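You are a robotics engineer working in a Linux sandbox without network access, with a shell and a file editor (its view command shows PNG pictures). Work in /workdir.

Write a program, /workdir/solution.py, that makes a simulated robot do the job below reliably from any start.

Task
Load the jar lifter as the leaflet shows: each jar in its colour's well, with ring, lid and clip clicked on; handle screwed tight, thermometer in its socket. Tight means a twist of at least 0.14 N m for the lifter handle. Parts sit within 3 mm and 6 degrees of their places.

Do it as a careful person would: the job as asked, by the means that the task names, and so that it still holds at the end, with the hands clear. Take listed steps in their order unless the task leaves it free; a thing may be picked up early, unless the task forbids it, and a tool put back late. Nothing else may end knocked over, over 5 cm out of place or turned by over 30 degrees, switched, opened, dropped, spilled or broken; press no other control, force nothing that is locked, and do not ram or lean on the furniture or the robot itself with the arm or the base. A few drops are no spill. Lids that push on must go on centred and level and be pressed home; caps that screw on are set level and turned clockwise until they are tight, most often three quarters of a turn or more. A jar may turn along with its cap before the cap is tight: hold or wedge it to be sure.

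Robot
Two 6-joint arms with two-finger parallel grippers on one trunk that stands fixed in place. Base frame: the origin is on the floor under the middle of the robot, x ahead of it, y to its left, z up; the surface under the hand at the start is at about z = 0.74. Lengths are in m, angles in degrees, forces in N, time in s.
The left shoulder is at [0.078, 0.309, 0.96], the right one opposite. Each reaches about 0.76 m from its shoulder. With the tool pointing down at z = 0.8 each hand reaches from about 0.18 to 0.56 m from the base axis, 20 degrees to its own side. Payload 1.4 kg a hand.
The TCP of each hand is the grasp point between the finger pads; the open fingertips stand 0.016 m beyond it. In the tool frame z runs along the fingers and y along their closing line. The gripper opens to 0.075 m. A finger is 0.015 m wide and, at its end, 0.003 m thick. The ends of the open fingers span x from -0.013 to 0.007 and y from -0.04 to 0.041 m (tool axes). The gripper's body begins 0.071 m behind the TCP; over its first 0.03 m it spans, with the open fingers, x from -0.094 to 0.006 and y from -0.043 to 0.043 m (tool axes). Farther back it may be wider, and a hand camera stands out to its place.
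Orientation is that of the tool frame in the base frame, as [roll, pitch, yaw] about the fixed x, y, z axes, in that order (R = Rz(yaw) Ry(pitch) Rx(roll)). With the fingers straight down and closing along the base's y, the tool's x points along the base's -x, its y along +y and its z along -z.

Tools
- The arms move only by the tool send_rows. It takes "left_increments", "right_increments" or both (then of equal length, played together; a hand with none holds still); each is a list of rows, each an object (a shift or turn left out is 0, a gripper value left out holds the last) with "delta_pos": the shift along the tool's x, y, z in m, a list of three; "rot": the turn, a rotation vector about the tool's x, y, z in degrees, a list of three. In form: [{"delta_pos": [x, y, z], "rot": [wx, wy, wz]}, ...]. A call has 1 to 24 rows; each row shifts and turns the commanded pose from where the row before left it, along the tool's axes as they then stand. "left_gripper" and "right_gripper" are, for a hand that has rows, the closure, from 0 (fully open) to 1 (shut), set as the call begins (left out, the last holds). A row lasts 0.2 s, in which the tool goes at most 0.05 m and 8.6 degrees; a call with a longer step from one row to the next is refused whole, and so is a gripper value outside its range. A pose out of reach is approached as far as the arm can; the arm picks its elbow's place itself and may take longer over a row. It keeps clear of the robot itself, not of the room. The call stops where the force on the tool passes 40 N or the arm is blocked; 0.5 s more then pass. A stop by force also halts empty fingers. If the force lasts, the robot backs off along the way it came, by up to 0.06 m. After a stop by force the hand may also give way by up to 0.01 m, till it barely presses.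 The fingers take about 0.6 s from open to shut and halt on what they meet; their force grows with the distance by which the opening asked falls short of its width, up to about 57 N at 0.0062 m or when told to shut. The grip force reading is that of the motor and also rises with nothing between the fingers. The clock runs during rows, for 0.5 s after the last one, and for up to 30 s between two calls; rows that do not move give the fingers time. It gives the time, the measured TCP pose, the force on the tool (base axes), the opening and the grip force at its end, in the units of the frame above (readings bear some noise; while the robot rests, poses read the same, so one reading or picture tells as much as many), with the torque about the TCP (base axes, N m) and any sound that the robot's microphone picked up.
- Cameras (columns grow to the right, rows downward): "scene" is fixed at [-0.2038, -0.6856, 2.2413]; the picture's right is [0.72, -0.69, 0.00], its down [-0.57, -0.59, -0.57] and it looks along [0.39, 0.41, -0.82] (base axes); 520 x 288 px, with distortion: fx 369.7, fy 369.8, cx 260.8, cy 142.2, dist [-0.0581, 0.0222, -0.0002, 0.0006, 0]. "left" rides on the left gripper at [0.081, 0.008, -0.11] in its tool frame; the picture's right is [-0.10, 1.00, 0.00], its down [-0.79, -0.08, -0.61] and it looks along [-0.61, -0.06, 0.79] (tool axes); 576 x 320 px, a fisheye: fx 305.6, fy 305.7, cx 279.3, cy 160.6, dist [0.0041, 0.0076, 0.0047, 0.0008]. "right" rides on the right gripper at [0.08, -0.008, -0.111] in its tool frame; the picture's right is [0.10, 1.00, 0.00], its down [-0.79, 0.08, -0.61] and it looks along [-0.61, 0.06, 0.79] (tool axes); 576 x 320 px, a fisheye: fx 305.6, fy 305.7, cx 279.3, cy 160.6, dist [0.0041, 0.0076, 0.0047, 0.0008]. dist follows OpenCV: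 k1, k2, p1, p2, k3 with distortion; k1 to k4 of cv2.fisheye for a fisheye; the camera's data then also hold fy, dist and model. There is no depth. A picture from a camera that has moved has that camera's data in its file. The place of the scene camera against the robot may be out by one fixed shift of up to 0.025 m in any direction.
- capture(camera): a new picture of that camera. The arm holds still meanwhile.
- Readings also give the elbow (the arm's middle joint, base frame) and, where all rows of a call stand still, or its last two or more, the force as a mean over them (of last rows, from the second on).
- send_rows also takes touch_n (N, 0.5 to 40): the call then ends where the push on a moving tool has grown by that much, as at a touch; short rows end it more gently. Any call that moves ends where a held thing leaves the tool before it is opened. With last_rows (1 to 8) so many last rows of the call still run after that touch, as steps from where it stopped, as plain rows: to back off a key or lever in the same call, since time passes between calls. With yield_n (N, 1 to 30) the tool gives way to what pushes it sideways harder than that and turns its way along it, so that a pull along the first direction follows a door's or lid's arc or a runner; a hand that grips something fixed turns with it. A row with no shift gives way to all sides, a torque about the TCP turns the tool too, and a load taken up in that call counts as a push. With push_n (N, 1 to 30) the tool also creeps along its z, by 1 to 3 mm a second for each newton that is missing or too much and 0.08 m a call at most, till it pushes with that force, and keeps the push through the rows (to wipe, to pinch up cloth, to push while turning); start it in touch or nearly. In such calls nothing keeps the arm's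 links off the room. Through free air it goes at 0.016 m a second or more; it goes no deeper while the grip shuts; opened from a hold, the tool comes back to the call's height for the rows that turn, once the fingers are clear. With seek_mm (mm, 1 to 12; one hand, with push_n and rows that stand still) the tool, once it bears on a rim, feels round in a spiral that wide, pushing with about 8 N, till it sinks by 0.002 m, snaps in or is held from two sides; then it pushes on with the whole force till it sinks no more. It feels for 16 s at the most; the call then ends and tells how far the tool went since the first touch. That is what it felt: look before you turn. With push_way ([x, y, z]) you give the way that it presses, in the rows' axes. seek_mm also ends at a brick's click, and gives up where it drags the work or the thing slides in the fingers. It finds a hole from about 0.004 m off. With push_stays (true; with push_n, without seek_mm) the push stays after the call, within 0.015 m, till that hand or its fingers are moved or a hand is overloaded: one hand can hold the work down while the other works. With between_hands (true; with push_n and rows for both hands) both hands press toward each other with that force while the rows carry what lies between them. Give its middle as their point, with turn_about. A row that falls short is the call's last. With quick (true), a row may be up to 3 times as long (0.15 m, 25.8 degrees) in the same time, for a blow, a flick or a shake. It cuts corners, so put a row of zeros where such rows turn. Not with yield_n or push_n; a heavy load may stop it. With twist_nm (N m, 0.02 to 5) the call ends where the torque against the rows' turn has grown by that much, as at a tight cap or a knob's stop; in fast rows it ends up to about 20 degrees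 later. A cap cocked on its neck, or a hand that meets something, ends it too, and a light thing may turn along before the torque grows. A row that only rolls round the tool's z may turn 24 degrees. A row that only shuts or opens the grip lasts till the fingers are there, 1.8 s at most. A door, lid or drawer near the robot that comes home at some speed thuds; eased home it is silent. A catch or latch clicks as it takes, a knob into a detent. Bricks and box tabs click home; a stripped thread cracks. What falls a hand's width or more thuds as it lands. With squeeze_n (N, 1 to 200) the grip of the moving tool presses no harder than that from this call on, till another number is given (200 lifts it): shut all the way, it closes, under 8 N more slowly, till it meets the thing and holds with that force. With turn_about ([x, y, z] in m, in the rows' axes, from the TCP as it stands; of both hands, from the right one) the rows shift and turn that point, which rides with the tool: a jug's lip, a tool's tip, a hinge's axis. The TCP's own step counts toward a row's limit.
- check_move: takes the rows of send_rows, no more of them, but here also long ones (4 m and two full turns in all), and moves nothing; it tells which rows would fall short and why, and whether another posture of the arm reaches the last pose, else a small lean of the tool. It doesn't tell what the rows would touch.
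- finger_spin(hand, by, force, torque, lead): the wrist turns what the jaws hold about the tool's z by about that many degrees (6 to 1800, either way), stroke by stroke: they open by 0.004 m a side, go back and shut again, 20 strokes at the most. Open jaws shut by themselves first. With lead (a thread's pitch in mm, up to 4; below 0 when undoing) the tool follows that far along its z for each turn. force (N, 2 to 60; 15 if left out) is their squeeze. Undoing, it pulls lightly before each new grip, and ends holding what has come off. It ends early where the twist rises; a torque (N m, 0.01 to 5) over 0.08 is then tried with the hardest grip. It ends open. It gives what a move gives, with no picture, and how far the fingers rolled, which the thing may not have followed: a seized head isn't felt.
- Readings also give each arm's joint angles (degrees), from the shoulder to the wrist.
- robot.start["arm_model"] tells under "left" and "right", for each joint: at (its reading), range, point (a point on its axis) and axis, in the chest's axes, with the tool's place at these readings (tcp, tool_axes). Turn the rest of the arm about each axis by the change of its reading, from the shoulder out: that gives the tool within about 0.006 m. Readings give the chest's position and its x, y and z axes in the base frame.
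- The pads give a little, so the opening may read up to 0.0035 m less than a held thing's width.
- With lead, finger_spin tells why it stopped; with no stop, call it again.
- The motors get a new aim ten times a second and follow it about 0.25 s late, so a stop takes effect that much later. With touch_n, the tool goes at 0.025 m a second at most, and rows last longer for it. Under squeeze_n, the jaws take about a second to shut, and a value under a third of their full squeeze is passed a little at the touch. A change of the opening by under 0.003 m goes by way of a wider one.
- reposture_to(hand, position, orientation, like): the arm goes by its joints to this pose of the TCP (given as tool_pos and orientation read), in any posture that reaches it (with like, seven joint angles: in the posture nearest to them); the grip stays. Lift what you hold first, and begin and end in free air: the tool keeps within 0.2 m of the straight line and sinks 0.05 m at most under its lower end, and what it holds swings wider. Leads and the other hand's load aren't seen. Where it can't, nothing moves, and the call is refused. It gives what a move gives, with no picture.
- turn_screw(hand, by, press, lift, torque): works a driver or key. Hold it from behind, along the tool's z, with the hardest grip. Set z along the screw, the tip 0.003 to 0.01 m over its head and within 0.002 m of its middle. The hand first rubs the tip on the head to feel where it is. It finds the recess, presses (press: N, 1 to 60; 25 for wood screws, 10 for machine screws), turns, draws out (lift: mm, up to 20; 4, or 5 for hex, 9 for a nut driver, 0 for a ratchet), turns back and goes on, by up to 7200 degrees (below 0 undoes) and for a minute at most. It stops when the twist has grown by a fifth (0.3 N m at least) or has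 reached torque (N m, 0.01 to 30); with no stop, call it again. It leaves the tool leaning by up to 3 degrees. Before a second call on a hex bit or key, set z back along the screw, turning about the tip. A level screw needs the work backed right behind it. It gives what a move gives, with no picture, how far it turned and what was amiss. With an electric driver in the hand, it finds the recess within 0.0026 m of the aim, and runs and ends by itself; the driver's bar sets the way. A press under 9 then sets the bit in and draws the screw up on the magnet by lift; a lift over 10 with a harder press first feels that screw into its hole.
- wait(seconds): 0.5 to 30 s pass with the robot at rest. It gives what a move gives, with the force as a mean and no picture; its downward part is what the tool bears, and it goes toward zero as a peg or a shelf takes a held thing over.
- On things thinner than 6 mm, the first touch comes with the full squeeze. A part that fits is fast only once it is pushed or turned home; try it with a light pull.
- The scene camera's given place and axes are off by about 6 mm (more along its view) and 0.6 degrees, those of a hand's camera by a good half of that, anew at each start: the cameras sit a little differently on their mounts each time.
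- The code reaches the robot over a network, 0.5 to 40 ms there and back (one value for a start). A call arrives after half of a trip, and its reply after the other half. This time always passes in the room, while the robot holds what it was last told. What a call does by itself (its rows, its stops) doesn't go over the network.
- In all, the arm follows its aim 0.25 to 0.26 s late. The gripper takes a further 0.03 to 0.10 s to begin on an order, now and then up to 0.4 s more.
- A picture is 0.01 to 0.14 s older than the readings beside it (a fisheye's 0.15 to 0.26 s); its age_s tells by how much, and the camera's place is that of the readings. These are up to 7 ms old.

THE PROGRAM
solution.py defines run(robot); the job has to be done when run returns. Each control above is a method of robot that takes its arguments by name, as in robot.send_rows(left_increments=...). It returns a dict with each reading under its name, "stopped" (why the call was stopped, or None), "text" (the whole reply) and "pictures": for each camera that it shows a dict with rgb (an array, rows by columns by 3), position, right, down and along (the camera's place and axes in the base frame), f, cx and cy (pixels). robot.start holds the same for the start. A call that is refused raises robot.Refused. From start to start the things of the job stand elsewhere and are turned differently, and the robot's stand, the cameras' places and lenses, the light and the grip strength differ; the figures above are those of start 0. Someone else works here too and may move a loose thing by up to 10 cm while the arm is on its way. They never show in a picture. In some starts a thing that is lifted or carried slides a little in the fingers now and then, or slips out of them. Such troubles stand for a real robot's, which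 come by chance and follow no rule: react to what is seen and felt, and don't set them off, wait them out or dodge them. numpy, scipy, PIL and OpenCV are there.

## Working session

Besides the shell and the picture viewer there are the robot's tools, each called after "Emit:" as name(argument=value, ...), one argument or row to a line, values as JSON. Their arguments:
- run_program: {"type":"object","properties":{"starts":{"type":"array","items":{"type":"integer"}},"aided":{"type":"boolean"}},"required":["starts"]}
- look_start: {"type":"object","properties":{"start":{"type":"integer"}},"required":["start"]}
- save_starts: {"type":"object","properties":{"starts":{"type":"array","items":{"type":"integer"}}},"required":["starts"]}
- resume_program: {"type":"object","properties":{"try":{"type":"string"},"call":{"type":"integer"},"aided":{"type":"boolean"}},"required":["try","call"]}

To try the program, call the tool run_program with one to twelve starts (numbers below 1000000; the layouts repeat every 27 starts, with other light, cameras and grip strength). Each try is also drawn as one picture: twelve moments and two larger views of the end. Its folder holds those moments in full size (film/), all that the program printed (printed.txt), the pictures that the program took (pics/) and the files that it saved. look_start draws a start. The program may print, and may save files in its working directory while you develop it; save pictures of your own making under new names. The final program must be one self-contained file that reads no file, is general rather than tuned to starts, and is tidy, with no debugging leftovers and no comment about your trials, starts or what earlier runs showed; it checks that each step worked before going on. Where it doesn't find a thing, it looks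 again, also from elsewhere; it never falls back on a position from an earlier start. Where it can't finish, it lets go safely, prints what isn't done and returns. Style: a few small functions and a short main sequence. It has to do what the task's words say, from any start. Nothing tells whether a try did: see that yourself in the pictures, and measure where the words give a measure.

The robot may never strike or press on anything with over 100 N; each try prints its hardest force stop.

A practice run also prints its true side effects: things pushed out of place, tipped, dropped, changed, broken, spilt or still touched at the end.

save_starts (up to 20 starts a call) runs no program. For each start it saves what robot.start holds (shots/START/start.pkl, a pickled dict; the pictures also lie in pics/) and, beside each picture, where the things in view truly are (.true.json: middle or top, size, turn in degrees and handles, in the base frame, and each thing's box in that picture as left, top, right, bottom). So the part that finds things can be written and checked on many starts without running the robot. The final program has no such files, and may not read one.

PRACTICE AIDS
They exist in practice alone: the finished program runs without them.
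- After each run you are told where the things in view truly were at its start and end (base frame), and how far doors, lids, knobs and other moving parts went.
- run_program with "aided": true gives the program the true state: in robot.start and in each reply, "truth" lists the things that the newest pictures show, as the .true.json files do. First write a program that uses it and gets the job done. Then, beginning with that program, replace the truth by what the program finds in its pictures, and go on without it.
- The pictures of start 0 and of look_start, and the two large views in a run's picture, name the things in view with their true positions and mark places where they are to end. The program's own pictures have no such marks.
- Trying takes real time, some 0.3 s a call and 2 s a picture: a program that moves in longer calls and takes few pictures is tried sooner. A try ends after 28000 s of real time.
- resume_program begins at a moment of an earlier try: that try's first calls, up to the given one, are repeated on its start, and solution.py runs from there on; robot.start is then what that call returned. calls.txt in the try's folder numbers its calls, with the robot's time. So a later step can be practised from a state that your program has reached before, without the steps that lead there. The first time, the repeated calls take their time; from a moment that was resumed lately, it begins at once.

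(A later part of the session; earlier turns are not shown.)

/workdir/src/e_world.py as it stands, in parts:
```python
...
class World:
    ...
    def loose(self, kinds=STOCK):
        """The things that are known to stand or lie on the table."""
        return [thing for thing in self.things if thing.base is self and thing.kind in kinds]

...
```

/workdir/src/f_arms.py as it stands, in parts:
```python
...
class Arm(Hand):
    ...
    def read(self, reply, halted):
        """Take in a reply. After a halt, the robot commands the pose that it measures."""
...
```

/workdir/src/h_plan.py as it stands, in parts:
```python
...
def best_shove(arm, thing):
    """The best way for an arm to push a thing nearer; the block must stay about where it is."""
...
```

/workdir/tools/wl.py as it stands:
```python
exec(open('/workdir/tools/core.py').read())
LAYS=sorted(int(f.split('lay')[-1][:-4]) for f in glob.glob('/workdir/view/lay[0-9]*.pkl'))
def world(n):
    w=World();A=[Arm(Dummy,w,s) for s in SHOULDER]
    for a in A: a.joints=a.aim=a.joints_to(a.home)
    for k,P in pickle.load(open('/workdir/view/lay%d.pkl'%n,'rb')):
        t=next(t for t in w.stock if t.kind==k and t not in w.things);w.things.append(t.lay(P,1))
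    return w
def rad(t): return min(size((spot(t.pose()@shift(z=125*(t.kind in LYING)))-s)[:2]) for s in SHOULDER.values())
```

```bash
cd /workdir; cat src/k_fit.py src/l_job.py; cat exp/dev.py; cat mk; cat exp/p6.py
```

```text
# -------------------------------------------------------------------------------------- fitting

TIGHT = 0.26  # N m as read; this leaves room for the joints' friction


def aim(arm, seat, offset, look):
    """Bring the held part to where a dip of the shoulder takes it onto its seat."""
    for _ in range(3):
        look()
        if seat.height(arm.held) < seat.entry + 1:
            arm.glide(shift(z=seat.entry + 6 - seat.height(arm.held)) @ arm.pose(), 2)
            look()
        hover = arm.frames_at(arm.dipped(arm.joints_to(shift(*offset) @ seat.tool(arm, seat.entry)), -4))[6]
        if not arm.settle(hover, [0.7, 0.7, 2.5, 1.8, 1.8, 3 if seat.kind == "clip" else 15], arm.grasp(), 4):
            return


def catch_thread(arm, seat, look):
    """Turn the handle on its stud; True if it then withstands a light pull."""
    start = seat.spin
    for turned in (20, 40, 60):
        seat.spin = start @ turn("z", -turned)
        arm.glide(seat.tool(arm, 2), 4, free=False)
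    arm.glide(seat.tool(arm, seat.entry + 4), 1.5, free=False)
    seat.spin = start
    look()
    return seat.height(arm.held) < seat.entry - 1.5


def press_home(arm, seat, look):
    """Lower the held part and press on it; True if it is down, and if a clip has clicked."""
    arm.glide(seat.tool(arm, -3), 1.5, free=False)
    for force in np.linspace(0, seat.push, 2 + seat.push // 6)[1:]:
        if "snap" not in arm.heard:
            arm.press(force, spot(arm.held.pose()))
    return "snap" in arm.heard if seat.kind == "clip" else abs(seat.height(arm.held)) < min(6, seat.entry / 2)


def feel_in(arm, seat, things, eye):
    """Feel for the seat in ever wider dips; True once the held part is in it."""
    part, arm.heard = arm.held, ""
    finish = catch_thread if part.kind == "handle" else press_home

    def look():
        for hand in dict.fromkeys([arm, eye]):
            hand.look(*things)

    for n in range(12 if part.kind in LYING else 6):
        aim(arm, seat, spot(turn("z", 137.5 * n) @ shift(0.55 * np.sqrt(n))), look)
        if seat.miss(part) < 5:
            arm.follow(arm.dipped(arm.joints, np.linspace(2, seat.height(part) - seat.entry + 7, 6)), free=False)
            if eye is not arm:
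                eye.look(*things)
            if seat.height(part) < seat.entry - 2.5 and seat.miss(part) < 5 and finish(arm, seat, look):
                return True
            arm.glide(shift(z=seat.entry + 6 - seat.height(part)) @ arm.pose(), 2)
    return False


def inspect(arm, seat, part):
    """Look at a part from two sides; True if it sits in its place."""
    part.put(part.base, seat.pose(), [2, 2, 3, 4, 4, 0.01])
    things = [*dict.fromkeys([arm.world.lifter, seat.base, part])]
    return observe(arm, spot(seat.pose() @ shift(z=seat.entry)), things) and seat.holds(part)


def insert(arm, seat):
    """Put the held part in its seat. The other hand watches a rod's foot, or a seat that the part hides."""
    part, arm.chances = arm.held, arm.chances - 1
    things = [*dict.fromkeys([arm.world.lifter, seat.base, part])]
    cost, pose = spun(arm, seat.pose(), 10 * (part.kind == "handle"))
    if cost == NEVER:
        raise Setback(f"the {part.kind} can't be fitted as it is held")
    seat.spin = inverse(seat.pose()) @ pose
    arm.other.travel(arm.other.home)
    arm.travel(seat.tool(arm, seat.entry + 25))
    eye = arm if watch(arm, *things[:-1]) and part.kind not in LYING else arm.other
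    arm.glide(seat.tool(arm, seat.entry + 7), 4)
    if eye is not arm and not observe(eye, spot(seat.pose() @ shift(z=seat.entry)), things):
        raise Setback(f"the {part.kind} isn't seen over its seat")
    if not feel_in(arm, seat, things, eye):
        raise Setback(f"the {part.kind} won't go into its seat")
    proud = 4.5 * (part.kind == "handle")
    seat.part = part if part.kind in ("handle", "clip") else None
    seen = release(arm, seat.pose() @ shift(z=proud), [1.5, 1.5, 2.5, 4, 4, 0.01], eye)
    if not (seat.part or seen and seat.holds(part) or inspect(eye, seat, part)):
        raise Setback(f"the {part.kind} doesn't sit right")
    seat.take(part, proud)


def stroke(arm, seat, tool, span, squeeze):
    """Turn the handle clockwise, with a grip that slips before the lifter turns; tells the twist at the end."""
    handle, twists = seat.part, []
    arm.glide(seat.pose() @ tool, 10)
    watch(arm, seat.base, handle)
    arm.settle(handle.pose() @ tool, [1, 1, 2, 2, 2, 5], tries=3)
    if not clasp(arm, holds("handle")[0].width, squeeze):
        seat.part = None
        handle.put(arm.world, handle.pose(), 1)
        raise Setback("the fingers missed the handle")
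    for turned in (span - 54, span - 36, span - 18, span):
        arm.glide(handle.pose() @ turn("z", -turned) @ tool, free=False)
        twists.append(arm.reply[arm.side + "_torque"][2])
    let_go(arm)
    seat.take(handle, max(0, seat.height(handle) - span / 400))
    return np.mean(twists)


def tighten(world, seat):
    """Screw the handle down, in the longest strokes that an arm makes with ease; grip harder while it slips."""
    hold, options, squeeze = holds("handle")[0], [], 20
    seat.take(seat.part, np.clip(seat.height(seat.part), 0, 4.5))
    for arm in world.arms:
        costs = efforts(arm, seat.pose() @ hold.tools, hold.opening, hold.fitting, [seat.part])
        for steps in (21, 18, 15, 12):
            cost = swept(costs, steps)
            options.append((cost.min() + 20 / steps, arm, hold.tools.reshape(-1, 4, 4)[cost.argmin()], 6 * steps))
    cost, arm, tool, span = cheapest(options)
    if cost == NEVER:
        raise Setback("the handle is out of reach")
    arm.other.travel(arm.other.home)
    arm.travel(raised(seat.pose() @ tool, 40), hold.opening)
    watch(arm, world.lifter, seat.part)
    for _ in range(2700 // span):
        twist = stroke(arm, seat, tool, span, squeeze)
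        squeeze += 4 * (twist > TIGHT / 2)
        if twist > TIGHT:
            break
    arm.glide(raised(arm.pose(), 40), 5)
    if twist <= TIGHT or not inspect(arm, seat, seat.part):
        raise Setback("the handle doesn't get tight")


# -------------------------------------------------------------------------------------- the job


def advance(world, seat):
    """Take the next step toward filling a seat."""
    arm = next((arm for arm in world.arms if arm.held), None)
    for part in world.loose([seat.kind]):
        if part.kind == "handle" and part.pose()[2, 2] > 0.9:  # only its stud keeps a handle upright
            seat.part = part
    if seat.part:
        if seat.kind == "handle":
            tighten(world, seat)
        seat.take(seat.part)
        seat.done = True
    elif arm and arm.chances:
        insert(arm, seat)
    elif arm:
        put_down(arm, leans_at(arm.held, seat.pose()) if arm.held.kind == seat.kind else None)
    elif remoteness(world.lifter) > 555 and world.lifter.shoves < 4:
        rake(world.lifter)
    else:
        take_up(world, seat)


def fill(world, seat):
    """Work on a seat until it is done, starting afresh after each setback; False if it can't be done."""
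    setbacks, shaken = 0, False
    for _ in range(40):
        try:
            if shaken:
                recover(world)
            shaken = False
            advance(world, seat)
        except Setback as setback:
            print("Setback:", setback)
            setbacks, shaken = setbacks + 1, True
        if seat.done or setbacks > 8:
            break
    return seat.done


def get_bearings(world):
    """Calibrate the arms and find the things, beginning anew if the lifter is moved meanwhile."""
    prior = world.state, world.cov, list(world.things)
    for _ in range(5):
        try:
            calibrate(world)
            survey(world)
            return True
        except Setback as setback:
            print("Setback:", setback)
            world.state, world.cov, world.things[:] = prior
    return False


def clear_away(world):
    """Set down what is still held, and take both hands away."""
    for arm in world.arms * 2:
        try:
            if arm.held:
                put_down(arm)
            withdraw(arm)
        except Setback as setback:
            print("Setback:", setback)


def run(robot):
    world = World()
    for side in SHOULDER:
        Arm(robot, world, side)
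    going = get_bearings(world)
    seats = seats_in_order(world)
    try:
        for seat in seats:
            going = going and fill(world, seat)
    finally:
        clear_away(world)
        undone = [f"{seat.kind} on the {seat.base.kind}" for seat in seats if not seat.done]
        print("Not done: " + ", ".join(undone) if undone else "The lifter is loaded.")

# ---- dev tail
import pickle, sys, traceback, copyreg, time, gzip
np.set_printoptions(precision=1,suppress=True,linewidth=200,floatmode='fixed',legacy='1.25')
FRUITS={k:v[0] for k,v in JARS.items()}
KIND={'jar lifter':'lifter','bottled plum jar':'plum jar','bottled apricot jar':'apricot jar','bottled gooseberry jar':'gooseberry jar','rubber ring':'ring','bottling lid':'lid','spring clip':'clip','lifter handle':'handle','bottling thermometer':'thermometer','ring board':'board','drilled block':'block'}
def true_pose(t):
    c=np.array(t['centre'])*1000-[0,0,TABLE];k=KIND[t['name']]
    return shift(*c)@turn('z',t['yaw'])@turn('x',t['tilt'] if k in('handle','thermometer') and t['tilt']>60 else 0)@shift(z=-t['size'][2]*500)
def objects(w): return [w]+w.arms+[a.body for a in w.arms]+[a.fingers for a in w.arms]+w.things[:1]+w.stock
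def freeze(w):
    O=objects(w);ids={id(o):i for i,o in enumerate(O)}
    A=[{k:(ids.get(id(v)) if k=='held' else v) for k,v in vars(a).items() if k not in('robot','world','body','fingers','reply')} for a in w.arms]
    T=[{k:(ids.get(id(v),0) if k=='base' else v) for k,v in vars(t).items() if k not in('world','solids','skin')} for t in O[3:]]
    return dict(state=w.state,cov=w.cov,arms=A,all=T,known=[ids[id(t)] for t in w.things],rng=w.random.bit_generator.state)
def unfreeze(d,robot):
    w=World();A=[Arm(robot,w,s) for s in SHOULDER];O=objects(w)
    for a,v in zip(A,d['arms']): vars(a).update(v);a.held=O[v['held']] if v['held'] else None;a.body.solids=gripper(round(a.opening))
    for t,v in zip(O[3:],d['all']): vars(t).update(v);t.base=O[v['base']]
    w.state,w.cov,w.things=d['state'],d['cov'],[O[i] for i in d['known']];w.random.bit_generator.state=d['rng'];return w
def nm(a):
    if isinstance(a,Thing): return a.kind+('%d'%(a.world.stock.index(a)%3) if a.kind in('ring','lid','clip') else '')
    if isinstance(a,Hand): return a.side[0].upper()
    if isinstance(a,Picture): return 'pic'+nm(a.hand)
    if isinstance(a,Grasp): return '<%s w%d lean%.0f c%.1f>'%(nm(a.arm),a.hold.width,angle(-a.tool[2,0],-a.tool[2,2]),a.cost)
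    if isinstance(a,Seat): return '['+a.kind+'/'+a.base.kind[:4]+']'
    if isinstance(a,np.ndarray): return str(spot(a).round().astype(int)) if a.shape==(4,4) else str(a) if a.size<9 else '..'
    if isinstance(a,(list,tuple)): return '('+' '.join(map(nm,a))+')' if len(a)<6 else '..'
    return '%.2f'%a if isinstance(a,float) else str(a) if isinstance(a,(int,str,bool,np.bool_,type(None))) else ''
def traced(f):
    def g(*a,**k):
        say('>',f.__name__,*map(nm,a))
        try: r=f(*a,**k)
        except Setback as e:
            if not hasattr(e,'told'): e.told=1;say('SETBACK',f.__name__,e)
            raise
        if r is not None: say('<',f.__name__,nm(r))
        return r
    return g
def instrument():
    G=globals()
    for n in 'calibrate survey pick put_down observe insert inspect tighten rake uncover recover release fill clear_away review'.split():
        if n in G: G[n]=traced(G[n])
    winit=World.__init__
    def winit2(s): winit(s);SPY.w=s
    World.__init__=winit2
    def after(name,f):
        g=G[name]
        def h(*a,**k):
            n=len(SPY.log);r=g(*a,**k);f(r,SPY.log[n:],*a);return r
        G[name]=h
    off=lambda seat,p:step_between(seat.pose(),p.pose())
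    F=lambda a,r:np.array(r.get(a.side+'_mean force',r[a.side+'_force']))
    after('aim',lambda r,L,a,seat,o,*_:say('AIM',o[:2],off(seat,a.held),'calls',len(L)))
    for n in('press_home','catch_thread'): after(n,lambda r,L,a,seat,*_:say('HOME',r,off(seat,a.held),'Fz',np.array([F(a,l[2])[2] for l in L]),a.heard))
    after('insert',lambda r,L,a,seat:say('SEATED',nm(seat),off(seat,seat.part)))
    after('stroke',lambda r,L,a,s,_,span,sq:say('STROKE',span,sq,[round(100*l[2][a.side+'_torque'][2]) for l in L if l[2][a.side+'_opening']<.034],terr(s.part),terr(s.base).split('at')[-1]))
    after('inspect',lambda r,L,a,seat,p:say('INSPECT',r,off(seat,p)))
    after('approach',lambda r,L,a,t,tool,o:say('AT',step_between(t.pose()@tool,a.pose()),'q',a.joints.round().astype(int),'cant%.0f'%np.degrees(np.arcsin(abs(a.pose()[2,1]))),'droop',a.droop))
    after('clasp',lambda r,L,a,w,sq:None if r else say('CLASP',w,a.opening))
    after('best_shove',lambda r,L,a,t:say('SHOVE',nm(a),'r%.0f'%remoteness(t),'c%.0f'%r[0],r[2][:2],'tilt%.0f'%np.degrees(np.arccos(-r[1][2,2]))))
    find,sight0,init=Finder.find,sight,Match.__init__;last=[0]
    def init2(s,*a): init(s,*a);last[0]=s
    merits=[0];check=Finder.check;Finder.check=lambda s,t:merits.append(check(s,t)) or merits[-1]
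    def find2(s,t,*a): del merits[1:];r=find(s,t,*a);say('find',nm(t),r,'%.2f'%max(merits),terr(t,SPY.all[-200:]) if r else '');return r
    def sight2(p,t):
        b=t.pose();r=sight0(p,t);m=last[0]
        if m.seen>.1: say(' see',nm(p.hand),nm(t),r,'m%.2f c%.2f s%.2f z%.1f'%(m.merit,m.colour,m.seen,size(m.z)),step_between(b,t.pose())[:5],terr(t))
        return r
    pinit=Picture.__init__
    def pinit2(s,data,hand):
        pickle.dump(dict(freeze(hand.world),cam=hand.side,pic=data,truth=SPY.truth),gzip.open('snap%04d.pkl'%SPY.n,'wb',1));pinit(s,data,hand)
    Picture.__init__=pinit2
    Finder.find,G['sight'],Match.__init__=find2,sight2,init2
CAP=1500
class Spy:
    def __init__(s,robot):
        global SPY;SPY=s;s.r=robot;s.start=robot.start;s.Refused=robot.Refused;s.n=0;s.truth=robot.start.get('truth',[]);s.all=list(s.truth);s.w=None;s.t=0;s.log=[]
    def __getattr__(s,name):
        def call(**kw):
            if s.n>=CAP: raise RuntimeError('cap')
            r=getattr(s.r,name)(**kw);s.n+=1;s.t=r.get('time',s.t)
            if name=='capture':
                s.truth=r.get('truth') or [];s.all+=s.truth
            else:
                s.log.append((s.n,kw,{k:v for k,v in r.items() if k not in('pictures','truth')}))
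                odd=[l for l in r['text'].split('\n') if 'out of reach' in l or not l.startswith(('left','right','chest','time','stops so','stopped'))]
                if odd or r['stopped']: say('  !!',(r['stopped'] or '')[:90],odd)
            return r
        return call
def say(*a): print('[%d]'%SPY.n,' '.join(' '.join('%.2f'%x if isinstance(x,float) else str(x) for x in a).split(' ')).replace('True','T').replace('False','F').replace('   ',' ').replace('  ',' ').replace('  ',' ').replace('[ ','['),file=open('log.txt','a'))
def terr(th,truth=None):
    T=[t for t in (truth or SPY.truth) if KIND.get(t['name'])==th.kind]
    if not T: return nm(th.pose())
    c=spot(th.pose()@shift(z=T[0]['size'][2]*500));t=min(T,key=lambda t:size(np.array(t['centre'])*1000-[0,0,TABLE]-c));p=np.array(t['centre'])*1000-[0,0,TABLE]
    return 'err%s at%s t%s/%.1f y%.0f'%(c-p,p.round().astype(int),t['tilt'],np.degrees(np.arccos(min(1,th.pose()[2,2]))),t['yaw'])
def from_truth(w,spread=2.):
    TT=[]
    for t in SPY.all[::-1]:
        if t['name'] in KIND and not any(o['name']==t['name'] and np.allclose(o['centre'],t['centre'],atol=0.02) for o in TT): TT.append(t)
    for t in TT:
        k=KIND[t['name']];rod=k in('handle','thermometer');P=true_pose(t)
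        if any(o.kind==k and size(spot(o.pose())-spot(P))<20 for o in w.things): continue
        w.things.append(Thing(w,k).put(w,P,[.3,.3,.05,.02,.02,.4] if k=='lifter' else [spread,spread,1,1,1,1] if rod else [spread,spread,.1,.05,.05,1.5 if k in('clip','block','board') else .01],P@shift(z=100*rod)))
main=run
def run(robot):
    instrument()
    try: main(Spy(robot))
    except Exception as e: say('cap' if str(e)=='cap' else traceback.format_exc()[-700:]);print(repr(e))
    pickle.dump(SPY.log,open('log.pkl','wb'));say('cpu',time.process_time())
#!/bin/sh
cd /workdir; cat src/[a-y]_*.py exp/dev.py exp/common.py "$@" > solution.py
CAP=520
fill0=fill
def fill(world,seat):
    if seat.kind=='handle':
        for part in world.loose(['lid','thermometer']):
            for i in range(7):
                if remoteness(part)<650 or part not in world.things: break
                try:
                    g=best_grasp(part,part.pose())
                    if g.cost==NEVER: uncover(part)
                    else: pick(part,g)
                    for a in world.arms:
                        if a.held: put_down(a)
                except Setback as e: say('SETBACK',e);recover(world)
    return fill0(world,seat)
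```

```bash
cd /workdir; ls tools exp runs | head -120; cat tools/mk2.sh; cat tools/f1.py; cat tools/core.py; cat tools/r1.py; cat exp/common.py | head -30
```

```text
exp:
base.py
common.py
dev.py
e1.py
e2.py
e3.py
e4.py
e5.py
e6.py
e7.py
e8.py
none.py
p1.py
p2.py
p3.py
p4.py
p5.py
p6.py

runs:
002_start1
004_start0
005_start0
006_start14
006_start2
006_start22
006_start5
007_start14
008_start14
008_start3
009_start1
009_start11
009_start15
009_start24
009_start6
009_start8
010_start2
010_start20
010_start7
010_start9
011_start2
011_start20
011_start7
012_start7
013_start19
013_start2
013_start7
014_start19
014_start2
014_start7
015_start0
015_start13
015_start9
016_start27
016_start31
016_start39
016_start40
016_start41
016_start42
016_start43
016_start44
016_start45
016_start48
016_start49
016_start53
017_start11
017_start21
017_start23
017_start25
018_start1
018_start13
018_start21
018_start24
018_start3
018_start5
019_start10
019_start20
019_start25
019_start6
019_start8
020_start25
021_start25
022_start18
023_start1
023_start11
023_start23
023_start7
024_start0
024_start1
024_start10
024_start15
024_start17
024_start18
024_start2
024_start20
024_start21
024_start3
024_start5
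024_start9

tools:
aims.py
core.py
crops.py
d3.py
dims.py
dims2.py
f1.py
f2.py
f3.py
f4.py
feas.py
fing.py
fing2.py
fing3.py
fing4.py
g1.py
g2.py
g3.py
#!/bin/bash
# mock on layouts, print condensed logs
cd /workdir; printf '%s\n' "$@" | xargs -P2 -I{} sh -c "timeout ${T:-280} python3 tools/mock2.py {} > /tmp/mockout{} 2>&1"
for n in "$@"; do echo "== $(tail -1 /tmp/mockout$n)"; grep -E "${G:-direct|pick|SETBACK|Error|cpu|observe}" /tmp/mock$n/log.txt | cut -c1-${C:-110} | head -${H:-14}; done
exec(open('/workdir/tools/core.py').read());exec(open('/workdir/tools/u1.py').read().split("if __name__")[0].replace('from core import *',''))
from lay import things
KIND.update({'leaflet':'leaflet','stoneware cup':'cup','jam sugar box':'sugar'})
WANT=['ring','ring','ring','board','block',*JARS,'lid','lid','lid','handle','clip','clip','clip','thermometer']
def err(kind,pose,T):
    E=[size(spot(pose@shift(0,96*(kind=='leaflet'),t['size'][2]*500))-np.array(t['centre'])*1000+[0,0,TABLE]) for t in T if KIND.get(t['name'])==kind]
    return min(E or [-1])
if __name__=='__main__':
  for run in sys.argv[1:]:
    w,P,T=surveyed(run);T+=things(int(run.split('start')[1])%27);w.things=[t for t in w.things if t.kind in('shelf','lifter')];F=Finder(w,P);t0=time.time();out=[]
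    for k in WANT:
        t=Thing(w,k);ok=F.find(t);e=err(k,t.pose(),T) if ok else 999

        if F.note<.63 or e>5: out.append('%s %.2f err%d'%(k,F.note,e))
    t1=time.time();pickle.dump([(t.kind,t.pose()) for t in w.things if t.kind in STOCK],open('view/lay%d.pkl'%(int(run.split('start')[1])%27),'wb'))
    print(run,'%ds'%(t1-t0),' | '.join(out))
import glob,sys,os,pickle,time
os.environ['OMP_NUM_THREADS']=os.environ['OPENBLAS_NUM_THREADS']='1'
sys.path.insert(0,'/workdir/tools')
from mont import mont
for _f in sorted(glob.glob('/workdir/src/[a-y]_*.py')): exec(compile(open(_f).read(),_f,'exec'))
cv2.setNumThreads(1)
np.set_printoptions(precision=2,suppress=True,linewidth=200)
exec(open('/workdir/exp/dev.py').read())
def draw(m,w=None,zoom=320,text=''):
    px=m.pixels(m.points)[0]
    if len(px)==0: return np.zeros((zoom,zoom,3),'u1')
    c=(px.min(0)+px.max(0))/2;w=w or max(np.ptp(px,axis=0).max()*1.15+10,40);s=zoom/w
    im=cv2.warpAffine(m.picture.data['rgb'][...,::-1].copy(),np.array([[-s,0,zoom/2+s*c[0]],[0,-s,zoom/2+s*c[1]]]),(zoom,zoom),flags=cv2.INTER_CUBIC)
    g=m.trust*np.exp(-m.miss**2/2) if hasattr(m,'miss') and len(m.miss)==len(px) else np.zeros(len(px))
    for p,k in zip(px,g): cv2.circle(im,tuple(np.round((zoom/2-s*(p-c))*16).astype(int)),14,(0,255,0) if k>.5 else (255,0,0),-1,cv2.LINE_AA,4)
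    cv2.putText(im,'%s e%.2f c%.2f s%.2f z%.1f'%(text,m.edge,m.colour,m.seen,size(m.z)),(2,12),0,0.42,(0,255,255),1)
    return im

class Dummy:
    start=pickle.load(open('/workdir/shots/0/start.pkl','rb'))
def thaw(f):
    d=pickle.load(gzip.open(f))
    if 'all' in d: w=unfreeze(d,Dummy)
    else:
        w=World();A=[Arm(Dummy,w,s) for s in SHOULDER]
        for t in d['things']: t['kind']+=' jar'*(t['kind']+' jar' in JARS)
        w.things=w.things[1:]+[Thing(w,t['kind']) for t in d['things'][2:]];O=[w]+w.arms+w.things
        for a,v in zip(A,d['arms']): vars(a).update(v);a.held=O[v['held']] if v['held'] else None;a.body.solids=gripper(round(a.opening))
        for t,v in zip(w.things,d['things']): vars(t).update(v);t.base=O[v['base']]
        w.state,w.cov=d['state'],d['cov'];w.lifter=next(t for t in w.things if t.kind=='lifter')
    a=w.arms[d['cam']=='right'];return w,a,Picture(d['pic'],a),d['truth']
def snap(run,n): return thaw('/workdir/runs/%s/snap%04d.pkl'%(run,n))
def snaps(run): return sorted(int(f[-8:-4]) for f in glob.glob('/workdir/runs/%s/snap*.pkl'%run))
# dry run of the decisions for the remotest part of a kind: r1.py N:kind
exec(open('/workdir/tools/wl.py').read())
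n,k=sys.argv[1].split(':');w=world(int(n));t=max((t for t in w.loose() if t.kind.startswith(k)),key=rad);out=[]
seats=seats_in_order(w);seat=[s for s in seats if s.kind==t.kind][-1]
for s in seats[:seats.index(seat)]: s.take(next(p for p in w.loose([s.kind]) if p is not t))
def rake(t):
    t.shoves+=1;t0=time.time();cost,tool,shove,arm=cheapest(best_shove(a,t) for a in w.arms)
    if cost>remoteness(t,shove)+40: out.append('%s NEVER r%d'%(t.kind,remoteness(t)));return
    q=arm.joints_to(tool);r0=remoteness(t);t.lay(shift(*shove*(1-5/size(shove)))@t.pose(),1)
    out.append('%s %s r%d>%d len%d z%.0f tilt%.0f j3 %.0f j6 %.0f %.0fs c%.0f'%(t.kind[:5],arm.side[0],r0,remoteness(t),size(shove),(tool@shift(z=16))[2,3],np.degrees(np.arccos(-tool[2,2])),q[2],q[5],time.time()-t0,cost-remoteness(t)))
done=[]
def pick(p,g,ch=0):
    T=p.pose()@g.tool;out.append('pick %s %s cant%.0f %d'%(p.kind,nm(g),np.degrees(np.arcsin(abs(T[2,1]))),ch))
    if p is t: done.append(1)
    else: w.things.remove(p)
for i in range(6):
    try: advance(w,seat)
    except Setback as e: out.append(str(e))
    if done: break
print(sys.argv[1],' | '.join(out))
```

```bash
cd /workdir; cat tools/sm.py; cat tools/lg.sh; cat tools/par.sh; cat tools/see.py; ls runs/024*/ | head -30; dmesg 2>/dev/null | tail -20
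```

```text
# sm.py RUN... : one line per seat: calls, picks, aims, setbacks
import sys,re,glob
for run in [r for a in sys.argv[1:] for r in sorted(glob.glob('/workdir/runs/%s*'%a) if '_' not in a else ['/workdir/runs/'+a],key=lambda s:int(s.split('start')[1]))]:
    out=[];cur=None
    for l in open(run+'/log.txt'):
        m=re.match(r'\[(\d+)\] (.*)',l)
        if not m: continue
        n,t=int(m[1]),m[2]
        if t.startswith('> fill'): cur=dict(k=t.split('[')[1][:3],n=n,a=0,p=0,s=0,x='');out.append(cur)
        if not cur: continue
        cur['e']=n;cur['a']+=t.startswith('AIM');cur['p']+=t.startswith('> pick');cur['s']+=t.startswith('STROKE')
        if t.startswith('SETBACK'): cur['x']+='!%d'%n if cur['x'].count('!')<3 else '!'
    print(run.split('/')[-1],' '.join('%s:%d%s%s%s%s'%(c['k'],c['e']-c['n'],'p%d'%c['p'] if c['p']!=1 else '','a%d'%c['a'] if c['a']!=1 else '','s%d'%c['s'] if c['s'] else '',c['x']) for c in out),'=',n)
#!/bin/bash
# lg.sh RUN from to [exclude-regex]
awk -F'[][]' -v a=${2:-0} -v b=${3:-99999} '{if($2~/^[0-9]+$/)n=$2+0; if(n>=a&&n<=b)print}' /workdir/runs/$1/log.txt | grep -Ev "${4:-^\[[0-9]*\] *(see|find)}" | cut -c1-${C:-140}
#!/bin/bash
# par.sh script args... : run script once per arg, two at a time, output in order (one traceback only)
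s=$1;shift;d=$(mktemp -d);printf '%s\n' "$@" | xargs -P2 -I{} sh -c "python3 $s {} > $d/{} 2>&1";e=5;for a in "$@";do if grep -q Traceback $d/$a;then echo -n "$a ERR ";tail -$e $d/$a|cut -c1-200;e=0;else cat $d/$a;fi;done;rm -r $d
# see.py RUN n:kind[,kind] ...   (n: alone = whole picture)  -> view/a.png
from core import *
ims=[];Z=int(os.environ.get('Z',330))
for arg in sys.argv[1:]:
    if ':' not in arg: run=arg;continue
    n,kinds=arg.split(':');n=str(min(k for k in snaps(run) if k>=int(n)));w,a,p,T=snap(run,int(n))
    if not kinds:
        im=cv2.resize(p.data['rgb'][::-1,::-1,::-1],(2*Z,Z),interpolation=cv2.INTER_CUBIC);cv2.putText(im,n,(2,12),0,0.42,(0,255,255),1);ims+=[im[:,:Z],im[:,Z:]];continue
    for k in kinds.split(','):
        th=min([t for t in w.things if t.kind==k or k=='jar' and t.kind in FRUITS],key=lambda t:size(spot(t.pose())-spot(a.pose()))+1e3*(t is a.body))
        m=Match(p,th);ims.append(draw(m,zoom=Z,text=n));b=th.pose()
        if m.edge>.36: m.accept()
        print(n,'e%.2f c%.2f s%.2f'%(m.edge,m.colour,m.seen),terr(th,T),'moved',step_between(b,th.pose()))
mont(ims,'view/a.png',min(len(ims),1980//Z))
runs/024_start0/:
log.txt
pics
printed.txt
snap0006.pkl
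snap0008.pkl
snap0010.pkl
snap0012.pkl
snap0014.pkl
snap0016.pkl
snap0018.pkl
snap0023.pkl
snap0025.pkl
snap0027.pkl
snap0029.pkl
snap0031.pkl
snap0033.pkl
snap0038.pkl
snap0043.pkl
snap0045.pkl
snap0048.pkl
snap0050.pkl
snap0052.pkl
snap0057.pkl
snap0059.pkl
snap0062.pkl
snap0064.pkl
snap0066.pkl
solution.py
```

```bash
cd /workdir; cat tools/u1.py; cat tools/wl.py; cat tools/mock2.py; for r in 0 1 10 2 21 3 9; do echo "== $r"; tail -2 runs/024_start$r/log.txt | cut -c1-150; cat runs/024_start$r/printed.txt | tail -3; done; ls -la --time-style=full-iso runs/024_start0 | tail -8; ls -la --time-style=full-iso runs/024_start18 | sed -n 25,40p
```

```text
from core import *
def surveyed(run):
    N=snaps(run);w,_,_,_=snap(run,max(n for n in N if n<=46));P=[];T=[]
    for n in N:
        d=pickle.load(gzip.open('/workdir/runs/%s/snap%04d.pkl'%(run,n)));i=int(d['cam']=='right');a=w.arms[i]
        if n<=46 and d['arms'][i]['opening']<5:
            vars(a).update(d['arms'][i]);w.state[a.play]=0;P.append(Picture(d['pic'],a));T+=d['truth']
    return w,P,T
if __name__=='__main__':
  ims=[]
  for run in sys.argv[1:]:
    w,P,T=surveyed(run);x,y=np.mgrid[860:160:-1.4,650:-650:-1.4];G=np.stack([x,y,0*x+14],-1);S=0;W=1e-9
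    for p in P:
        c=moved(inverse(p.camera),G);u=p.project(c).astype('f4');k=lookup(p.free,u)*(300/size(c))**6;S=S+cv2.remap(p.rgb,u[...,0],u[...,1],1)*k[...,None];W=W+k
    ims.append((S/W[...,None])[...,::-1].astype('u1'))
  mont(ims,'view/a.png',2)
exec(open('/workdir/tools/core.py').read())
LAYS=sorted(int(f.split('lay')[-1][:-4]) for f in glob.glob('/workdir/view/lay[0-9]*.pkl'))
def world(n):
    w=World();A=[Arm(Dummy,w,s) for s in SHOULDER]
    for a in A: a.joints=a.aim=a.joints_to(a.home)
    for k,P in pickle.load(open('/workdir/view/lay%d.pkl'%n,'rb')):
        t=next(t for t in w.stock if t.kind==k and t not in w.things);w.things.append(t.lay(P,1))
    return w
def rad(t): return min(size((spot(t.pose()@shift(z=125*(t.kind in LYING)))-s)[:2]) for s in SHOULDER.values())
# logic test: layout known, vision always agrees, fingers stop on the part. mock2.py N
import os,sys;sys.path.insert(0,'/workdir/tools')
from mock import *
def build(n,d):
    m=Mock(n);os.system('rm -rf '+d);os.makedirs(d);os.chdir(d);g={};exec(compile(open(os.environ.get('SOL','/workdir/solution.py')).read(),os.environ.get('SOL','/workdir/solution.py'),'exec'),g)
    lay=pickle.load(open('/workdir/view/lay%d.pkl'%n,'rb'))
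    def survey(w):
        if w.lifter in w.things: return
        for k,P in lay:
            t=next(t for t in w.stock if t.kind==k and t not in w.things);w.things.append(t.lay(P,1))
    g.update(calibrate=lambda w:None,survey=survey,sight=lambda p,t:True,freeze=lambda w:{})
    ins=g['instrument']
    def instrument():
        ins();g['sight']=lambda p,t:True;ct=g['catch_thread'];g['catch_thread']=lambda *a:ct(*a) or True;g['Seat'].holds=lambda s,p:True;g['Arm'].look=lambda s,*t:[True]*len(t);g['watch']=lambda *a:True;rk=g['rake'];ch=g['cheapest'];L=[];g['cheapest']=lambda o:L.append(ch(o)) or L[-1];g['rake']=lambda t:(rk(t),t.lay(g['shift'](*L[-1][2]*.9)@t.pose(),1))
    g['instrument']=instrument;rows=m.send_rows;m.width={}
    def send_rows(**kw):
        r=rows(**kw);w=g['SPY'].w;r['heard']='snap';r['left_torque']=r['right_torque']=[0,0,.3]
        for a in w.arms:
            if kw.get(a.side+'_gripper')==1:
                y=np.arange(-37,37,.5)
                for z in (3,8,12,15):
                    p=g['moved'](a.pose(),np.c_[0*y-2,y,0*y+z]);r[a.side+'_opening']=max(r[a.side+'_opening'],*[(t.gap(g['moved'](np.linalg.inv(t.pose()),p))<0).sum()/2000 for t in w.things if t.kind in g['HOLDS']])
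        return r
    m.send_rows=send_rows;return m,g
if __name__=='__main__':
    m,g=build(int(sys.argv[1]),'/tmp/mock'+sys.argv[1]);g['run'](m);print('mock',sys.argv[1],m.n,m.r['time'])
== 0
[68] > uncover lid2
[68] > rake lid2
== 1
[67] > fill [handle/lift]
[67] > rake lifter
== 10
[68] find thermometer T 0.73 err[-9.4 -5.4 -1.2] at[606 -255 12] t82/82.8 y-39
[68] > fill [handle/lift]
== 2
[65] find handle T 0.64 err[9.2 9.6 -0.7] at[700 -271 12] t86/86.2 y-179
[65] find clip1 T 0.74 err[3.0 7.2 -0.0] at[450 190 19] t0/0.0 y107
== 21
[65] > uncover lid2
[65] > rake lid2
== 3
[74] SHOVE L r603 c553 [-51.1 -19.0] tilt17
[74] SHOVE R r603 c549 [-49.4 -24.0] tilt0
== 9
[70] find clip2 T 0.75 err[-16.4 6.8 -0.0] at[627 340 19] t0/0.0 y99
[70] find clip0 T 0.69 err[-15.1 5.4 -0.0] at[409 386 19] t0/0.0 y-23
-rw-r--r--  1 agent agent 444911 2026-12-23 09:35:32.649283234 +0000 snap0050.pkl
-rw-r--r--  1 agent agent 453078 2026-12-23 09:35:38.493282972 +0000 snap0052.pkl
-rw-r--r--  1 agent agent 428930 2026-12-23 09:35:55.609282203 +0000 snap0057.pkl
-rw-r--r--  1 agent agent 416916 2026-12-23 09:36:00.173281998 +0000 snap0059.pkl
-rw-r--r--  1 agent agent 427222 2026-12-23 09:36:09.877281562 +0000 snap0062.pkl
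-rw-r--r--  1 agent agent 428206 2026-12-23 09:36:14.945281335 +0000 snap0064.pkl
-rw-r--r--  1 agent agent 416611 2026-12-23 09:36:19.937281110 +0000 snap0066.pkl
-rw-r--r--  1 agent agent  85299 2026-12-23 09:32:48.094532399 +0000 solution.py
-rw-r--r--  1 agent agent  489778 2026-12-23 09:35:25.837283540 +0000 snap0046.pkl
-rw-r--r--  1 agent agent  476518 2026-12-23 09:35:31.189283300 +0000 snap0048.pkl
-rw-r--r--  1 agent agent  466863 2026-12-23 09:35:40.417282885 +0000 snap0051.pkl
-rw-r--r--  1 agent agent  481088 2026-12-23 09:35:46.853282596 +0000 snap0053.pkl
-rw-r--r--  1 agent agent  443230 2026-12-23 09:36:04.337281811 +0000 snap0058.pkl
-rw-r--r--  1 agent agent  439286 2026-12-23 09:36:10.745281523 +0000 snap0060.pkl
-rw-r--r--  1 agent agent  424548 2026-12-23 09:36:19.053281150 +0000 snap0063.pkl
-rw-r--r--  1 agent agent  415937 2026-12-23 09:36:23.917280932 +0000 snap0065.pkl
-rw-r--r--  1 agent agent  435498 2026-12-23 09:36:29.053280701 +0000 snap0067.pkl
-rw-r--r--  1 agent agent  582070 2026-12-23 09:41:01.977268444 +0000 snap0073.pkl
-rw-r--r--  1 agent agent  570371 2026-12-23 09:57:53.641223012 +0000 snap0075.pkl
-rw-r--r--  1 agent agent  556277 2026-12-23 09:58:08.013222366 +0000 snap0081.pkl
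-rw-r--r--  1 agent agent  556265 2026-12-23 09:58:16.653221978 +0000 snap0086.pkl
-rw-r--r--  1 agent agent  553032 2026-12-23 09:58:26.205221549 +0000 snap0091.pkl
-rw-r--r--  1 agent agent  560359 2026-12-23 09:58:37.105221060 +0000 snap0094.pkl
-rw-r--r--  1 agent agent  581522 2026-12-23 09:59:03.385219879 +0000 snap0098.pkl
```

```bash
cd /workdir; grep -h cpu runs/023*/log.txt runs/024*/log.txt; cat > tools/pf.py <<'E'
exec(open('/workdir/tools/wl.py').read())
import cProfile,pstats
w=world(18);t=max(w.loose(['lid']),key=rad)
pr=cProfile.Profile();pr.enable()
best_shove(w.arms[1],t)
pr.disable();pstats.Stats(pr).sort_stats('cumtime').print_stats(22)
E
python3 tools/pf.py | cut -c1-130 | tail -28; ./mk exp/none.py; timeout 500 python3 -m cProfile -o /tmp/m.prof tools/mock2.py 7 | tail -1; python3 -c "
import pstats;pstats.Stats('/tmp/m.prof').sort_stats('cumtime').print_stats(45)" | cut -c1-130 | tail -48
```

```text
[944] cpu 182.11
[2221] cpu 398.81
[403] cpu 206.23
[1381] cpu 233.08
[520] cpu 244.38
[520] cpu 425.85
[520] cpu 241.73
[520] cpu 230.07
[520] cpu 430.54
   Ordered by: cumulative time
   List reduced from 269 to 22 due to restriction <22>

   ncalls  tottime  percall  cumtime  percall filename:lineno(function)
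        1    0.000    0.000    8.715    8.715 /workdir/src/h_plan.py:137(best_shove)
       61    0.079    0.001    8.631    0.141 /workdir/src/h_plan.py:112(rate_shoves)
       60    0.001    0.000    8.588    0.143 /workdir/src/h_plan.py:142(<lambda>)
   425/71    0.001    0.000    8.447    0.119 {built-in method builtins.next}
      183    0.087    0.000    6.382    0.035 /workdir/src/f_arms.py:140(room)
      244    1.405    0.006    5.990    0.025 /workdir/src/e_world.py:42(gaps)
    10268    0.030    0.000    3.296    0.000 /workdir/src/a_geom.py:58(size)
    28339    2.821    0.000    2.821    0.000 {method 'reduce' of 'numpy.ufunc' objects}
      610    0.007    0.000    1.283    0.002 /workdir/src/e_world.py:220(error_at)
      366    0.016    0.000    1.064    0.003 /workdir/src/e_world.py:224(frames_at)
      610    0.007    0.000    0.932    0.002 /workdir/src/a_geom.py:136(weight_torques)
     5308    0.077    0.000    0.922    0.000 /workdir/src/e_world.py:84(pose)
      610    0.006    0.000    0.905    0.001 {built-in method builtins.sum}


mock 7 405 1070.6
   ncalls  tottime  percall  cumtime  percall filename:lineno(function)
    514/1    0.006    0.000  125.615  125.615 {built-in method builtins.exec}
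        1    0.000    0.000  125.615  125.615 tools/mock2.py:1(<module>)
        1    0.000    0.000  124.992  124.992 /workdir/solution.py:1681(run)
        1    0.000    0.000  124.984  124.984 /workdir/solution.py:1563(run)
    70/17    0.001    0.000  124.921    7.348 /workdir/solution.py:1606(g)
       14    0.000    0.000  124.658    8.904 /workdir/solution.py:1521(fill)
       46    0.000    0.000  124.658    2.710 /workdir/solution.py:1500(advance)
     4908    0.334    0.000  107.604    0.022 /workdir/solution.py:782(strain)
     1635    0.263    0.000  104.672    0.064 /workdir/solution.py:970(efforts)
     5180    1.432    0.000  102.570    0.020 /workdir/solution.py:768(room)
     5182   15.405    0.003   84.287    0.016 /workdir/solution.py:429(gaps)
       89    0.116    0.001   70.171    0.788 /workdir/solution.py:985(best_grasp)
        2    0.001    0.001   62.099   31.049 /workdir/solution.py:1273(put_down)
       16    0.001    0.000   40.062    2.504 /workdir/solution.py:1324(take_up)
   646264   34.780    0.000   34.780    0.000 {method 'reduce' of 'numpy.ufunc' objects}
   239221    0.382    0.000   34.483    0.000 /workdir/solution.py:58(size)
       18    0.013    0.001   25.478    1.415 /workdir/solution.py:979(leans_at)
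    12222    0.109    0.000   21.155    0.002 /workdir/solution.py:453(gap)
    77/48    0.001    0.000   18.590    0.387 /workdir/solution.py:1624(h)
180931/110938    1.439    0.000   18.443    0.000 /workdir/solution.py:471(pose)
    10733    0.085    0.000   18.146    0.002 /workdir/solution.py:607(error_at)
   558082    2.726    0.000   16.893    0.000 /workdir/solution.py:21(shift)
    15994    0.091    0.000   14.353    0.001 {built-in method builtins.sum}
       14    0.001    0.000   14.161    1.012 /workdir/solution.py:1430(insert)
    11140    0.083    0.000   13.845    0.001 /workdir/solution.py:136(weight_torques)
    44560    0.230    0.000   13.385    0.000 /workdir/solution.py:138(<genexpr>)
    33420    1.373    0.000   13.082    0.000 /workdir/solution.py:130(torques)
    37106    1.455    0.000   12.617    0.000 /workdir/solution.py:86(frames)
     5143    0.059    0.000   12.500    0.002 /workdir/solution.py:614(joints_to)
     5590    0.094    0.000   12.481    0.002 /workdir/solution.py:611(frames_at)
   208859    3.861    0.000   11.771    0.000 /workdir/solution.py:37(nudged)
    25024    6.954    0.000   11.530    0.000 /workdir/solution.py:192(gap)
   245839    1.956    0.000   11.151    0.000 /workdir/solution.py:28(turn)
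        3    0.011    0.004    9.601    3.200 /workdir/solution.py:1205(observe)
      291    0.008    0.000    9.165    0.031 /workdir/solution.py:999(spun)
     8953    2.699    0.000    8.837    0.001 /workdir/solution.py:228(gap)
       64    0.001    0.000    8.236    0.129 /workdir/solution.py:1279(<genexpr>)
      279    0.002    0.000    8.235    0.030 /workdir/solution.py:1277(<genexpr>)
       82    0.010    0.000    7.975    0.097 /workdir/solution.py:790(route)
       76    0.001    0.000    7.855    0.103 /workdir/solution.py:802(travel)
    16750    0.222    0.000    6.467    0.000 /workdir/solution.py:598(pose)
    15374    0.021    0.000    6.161    0.000 {method 'max' of 'numpy.ndarray' objects}
```

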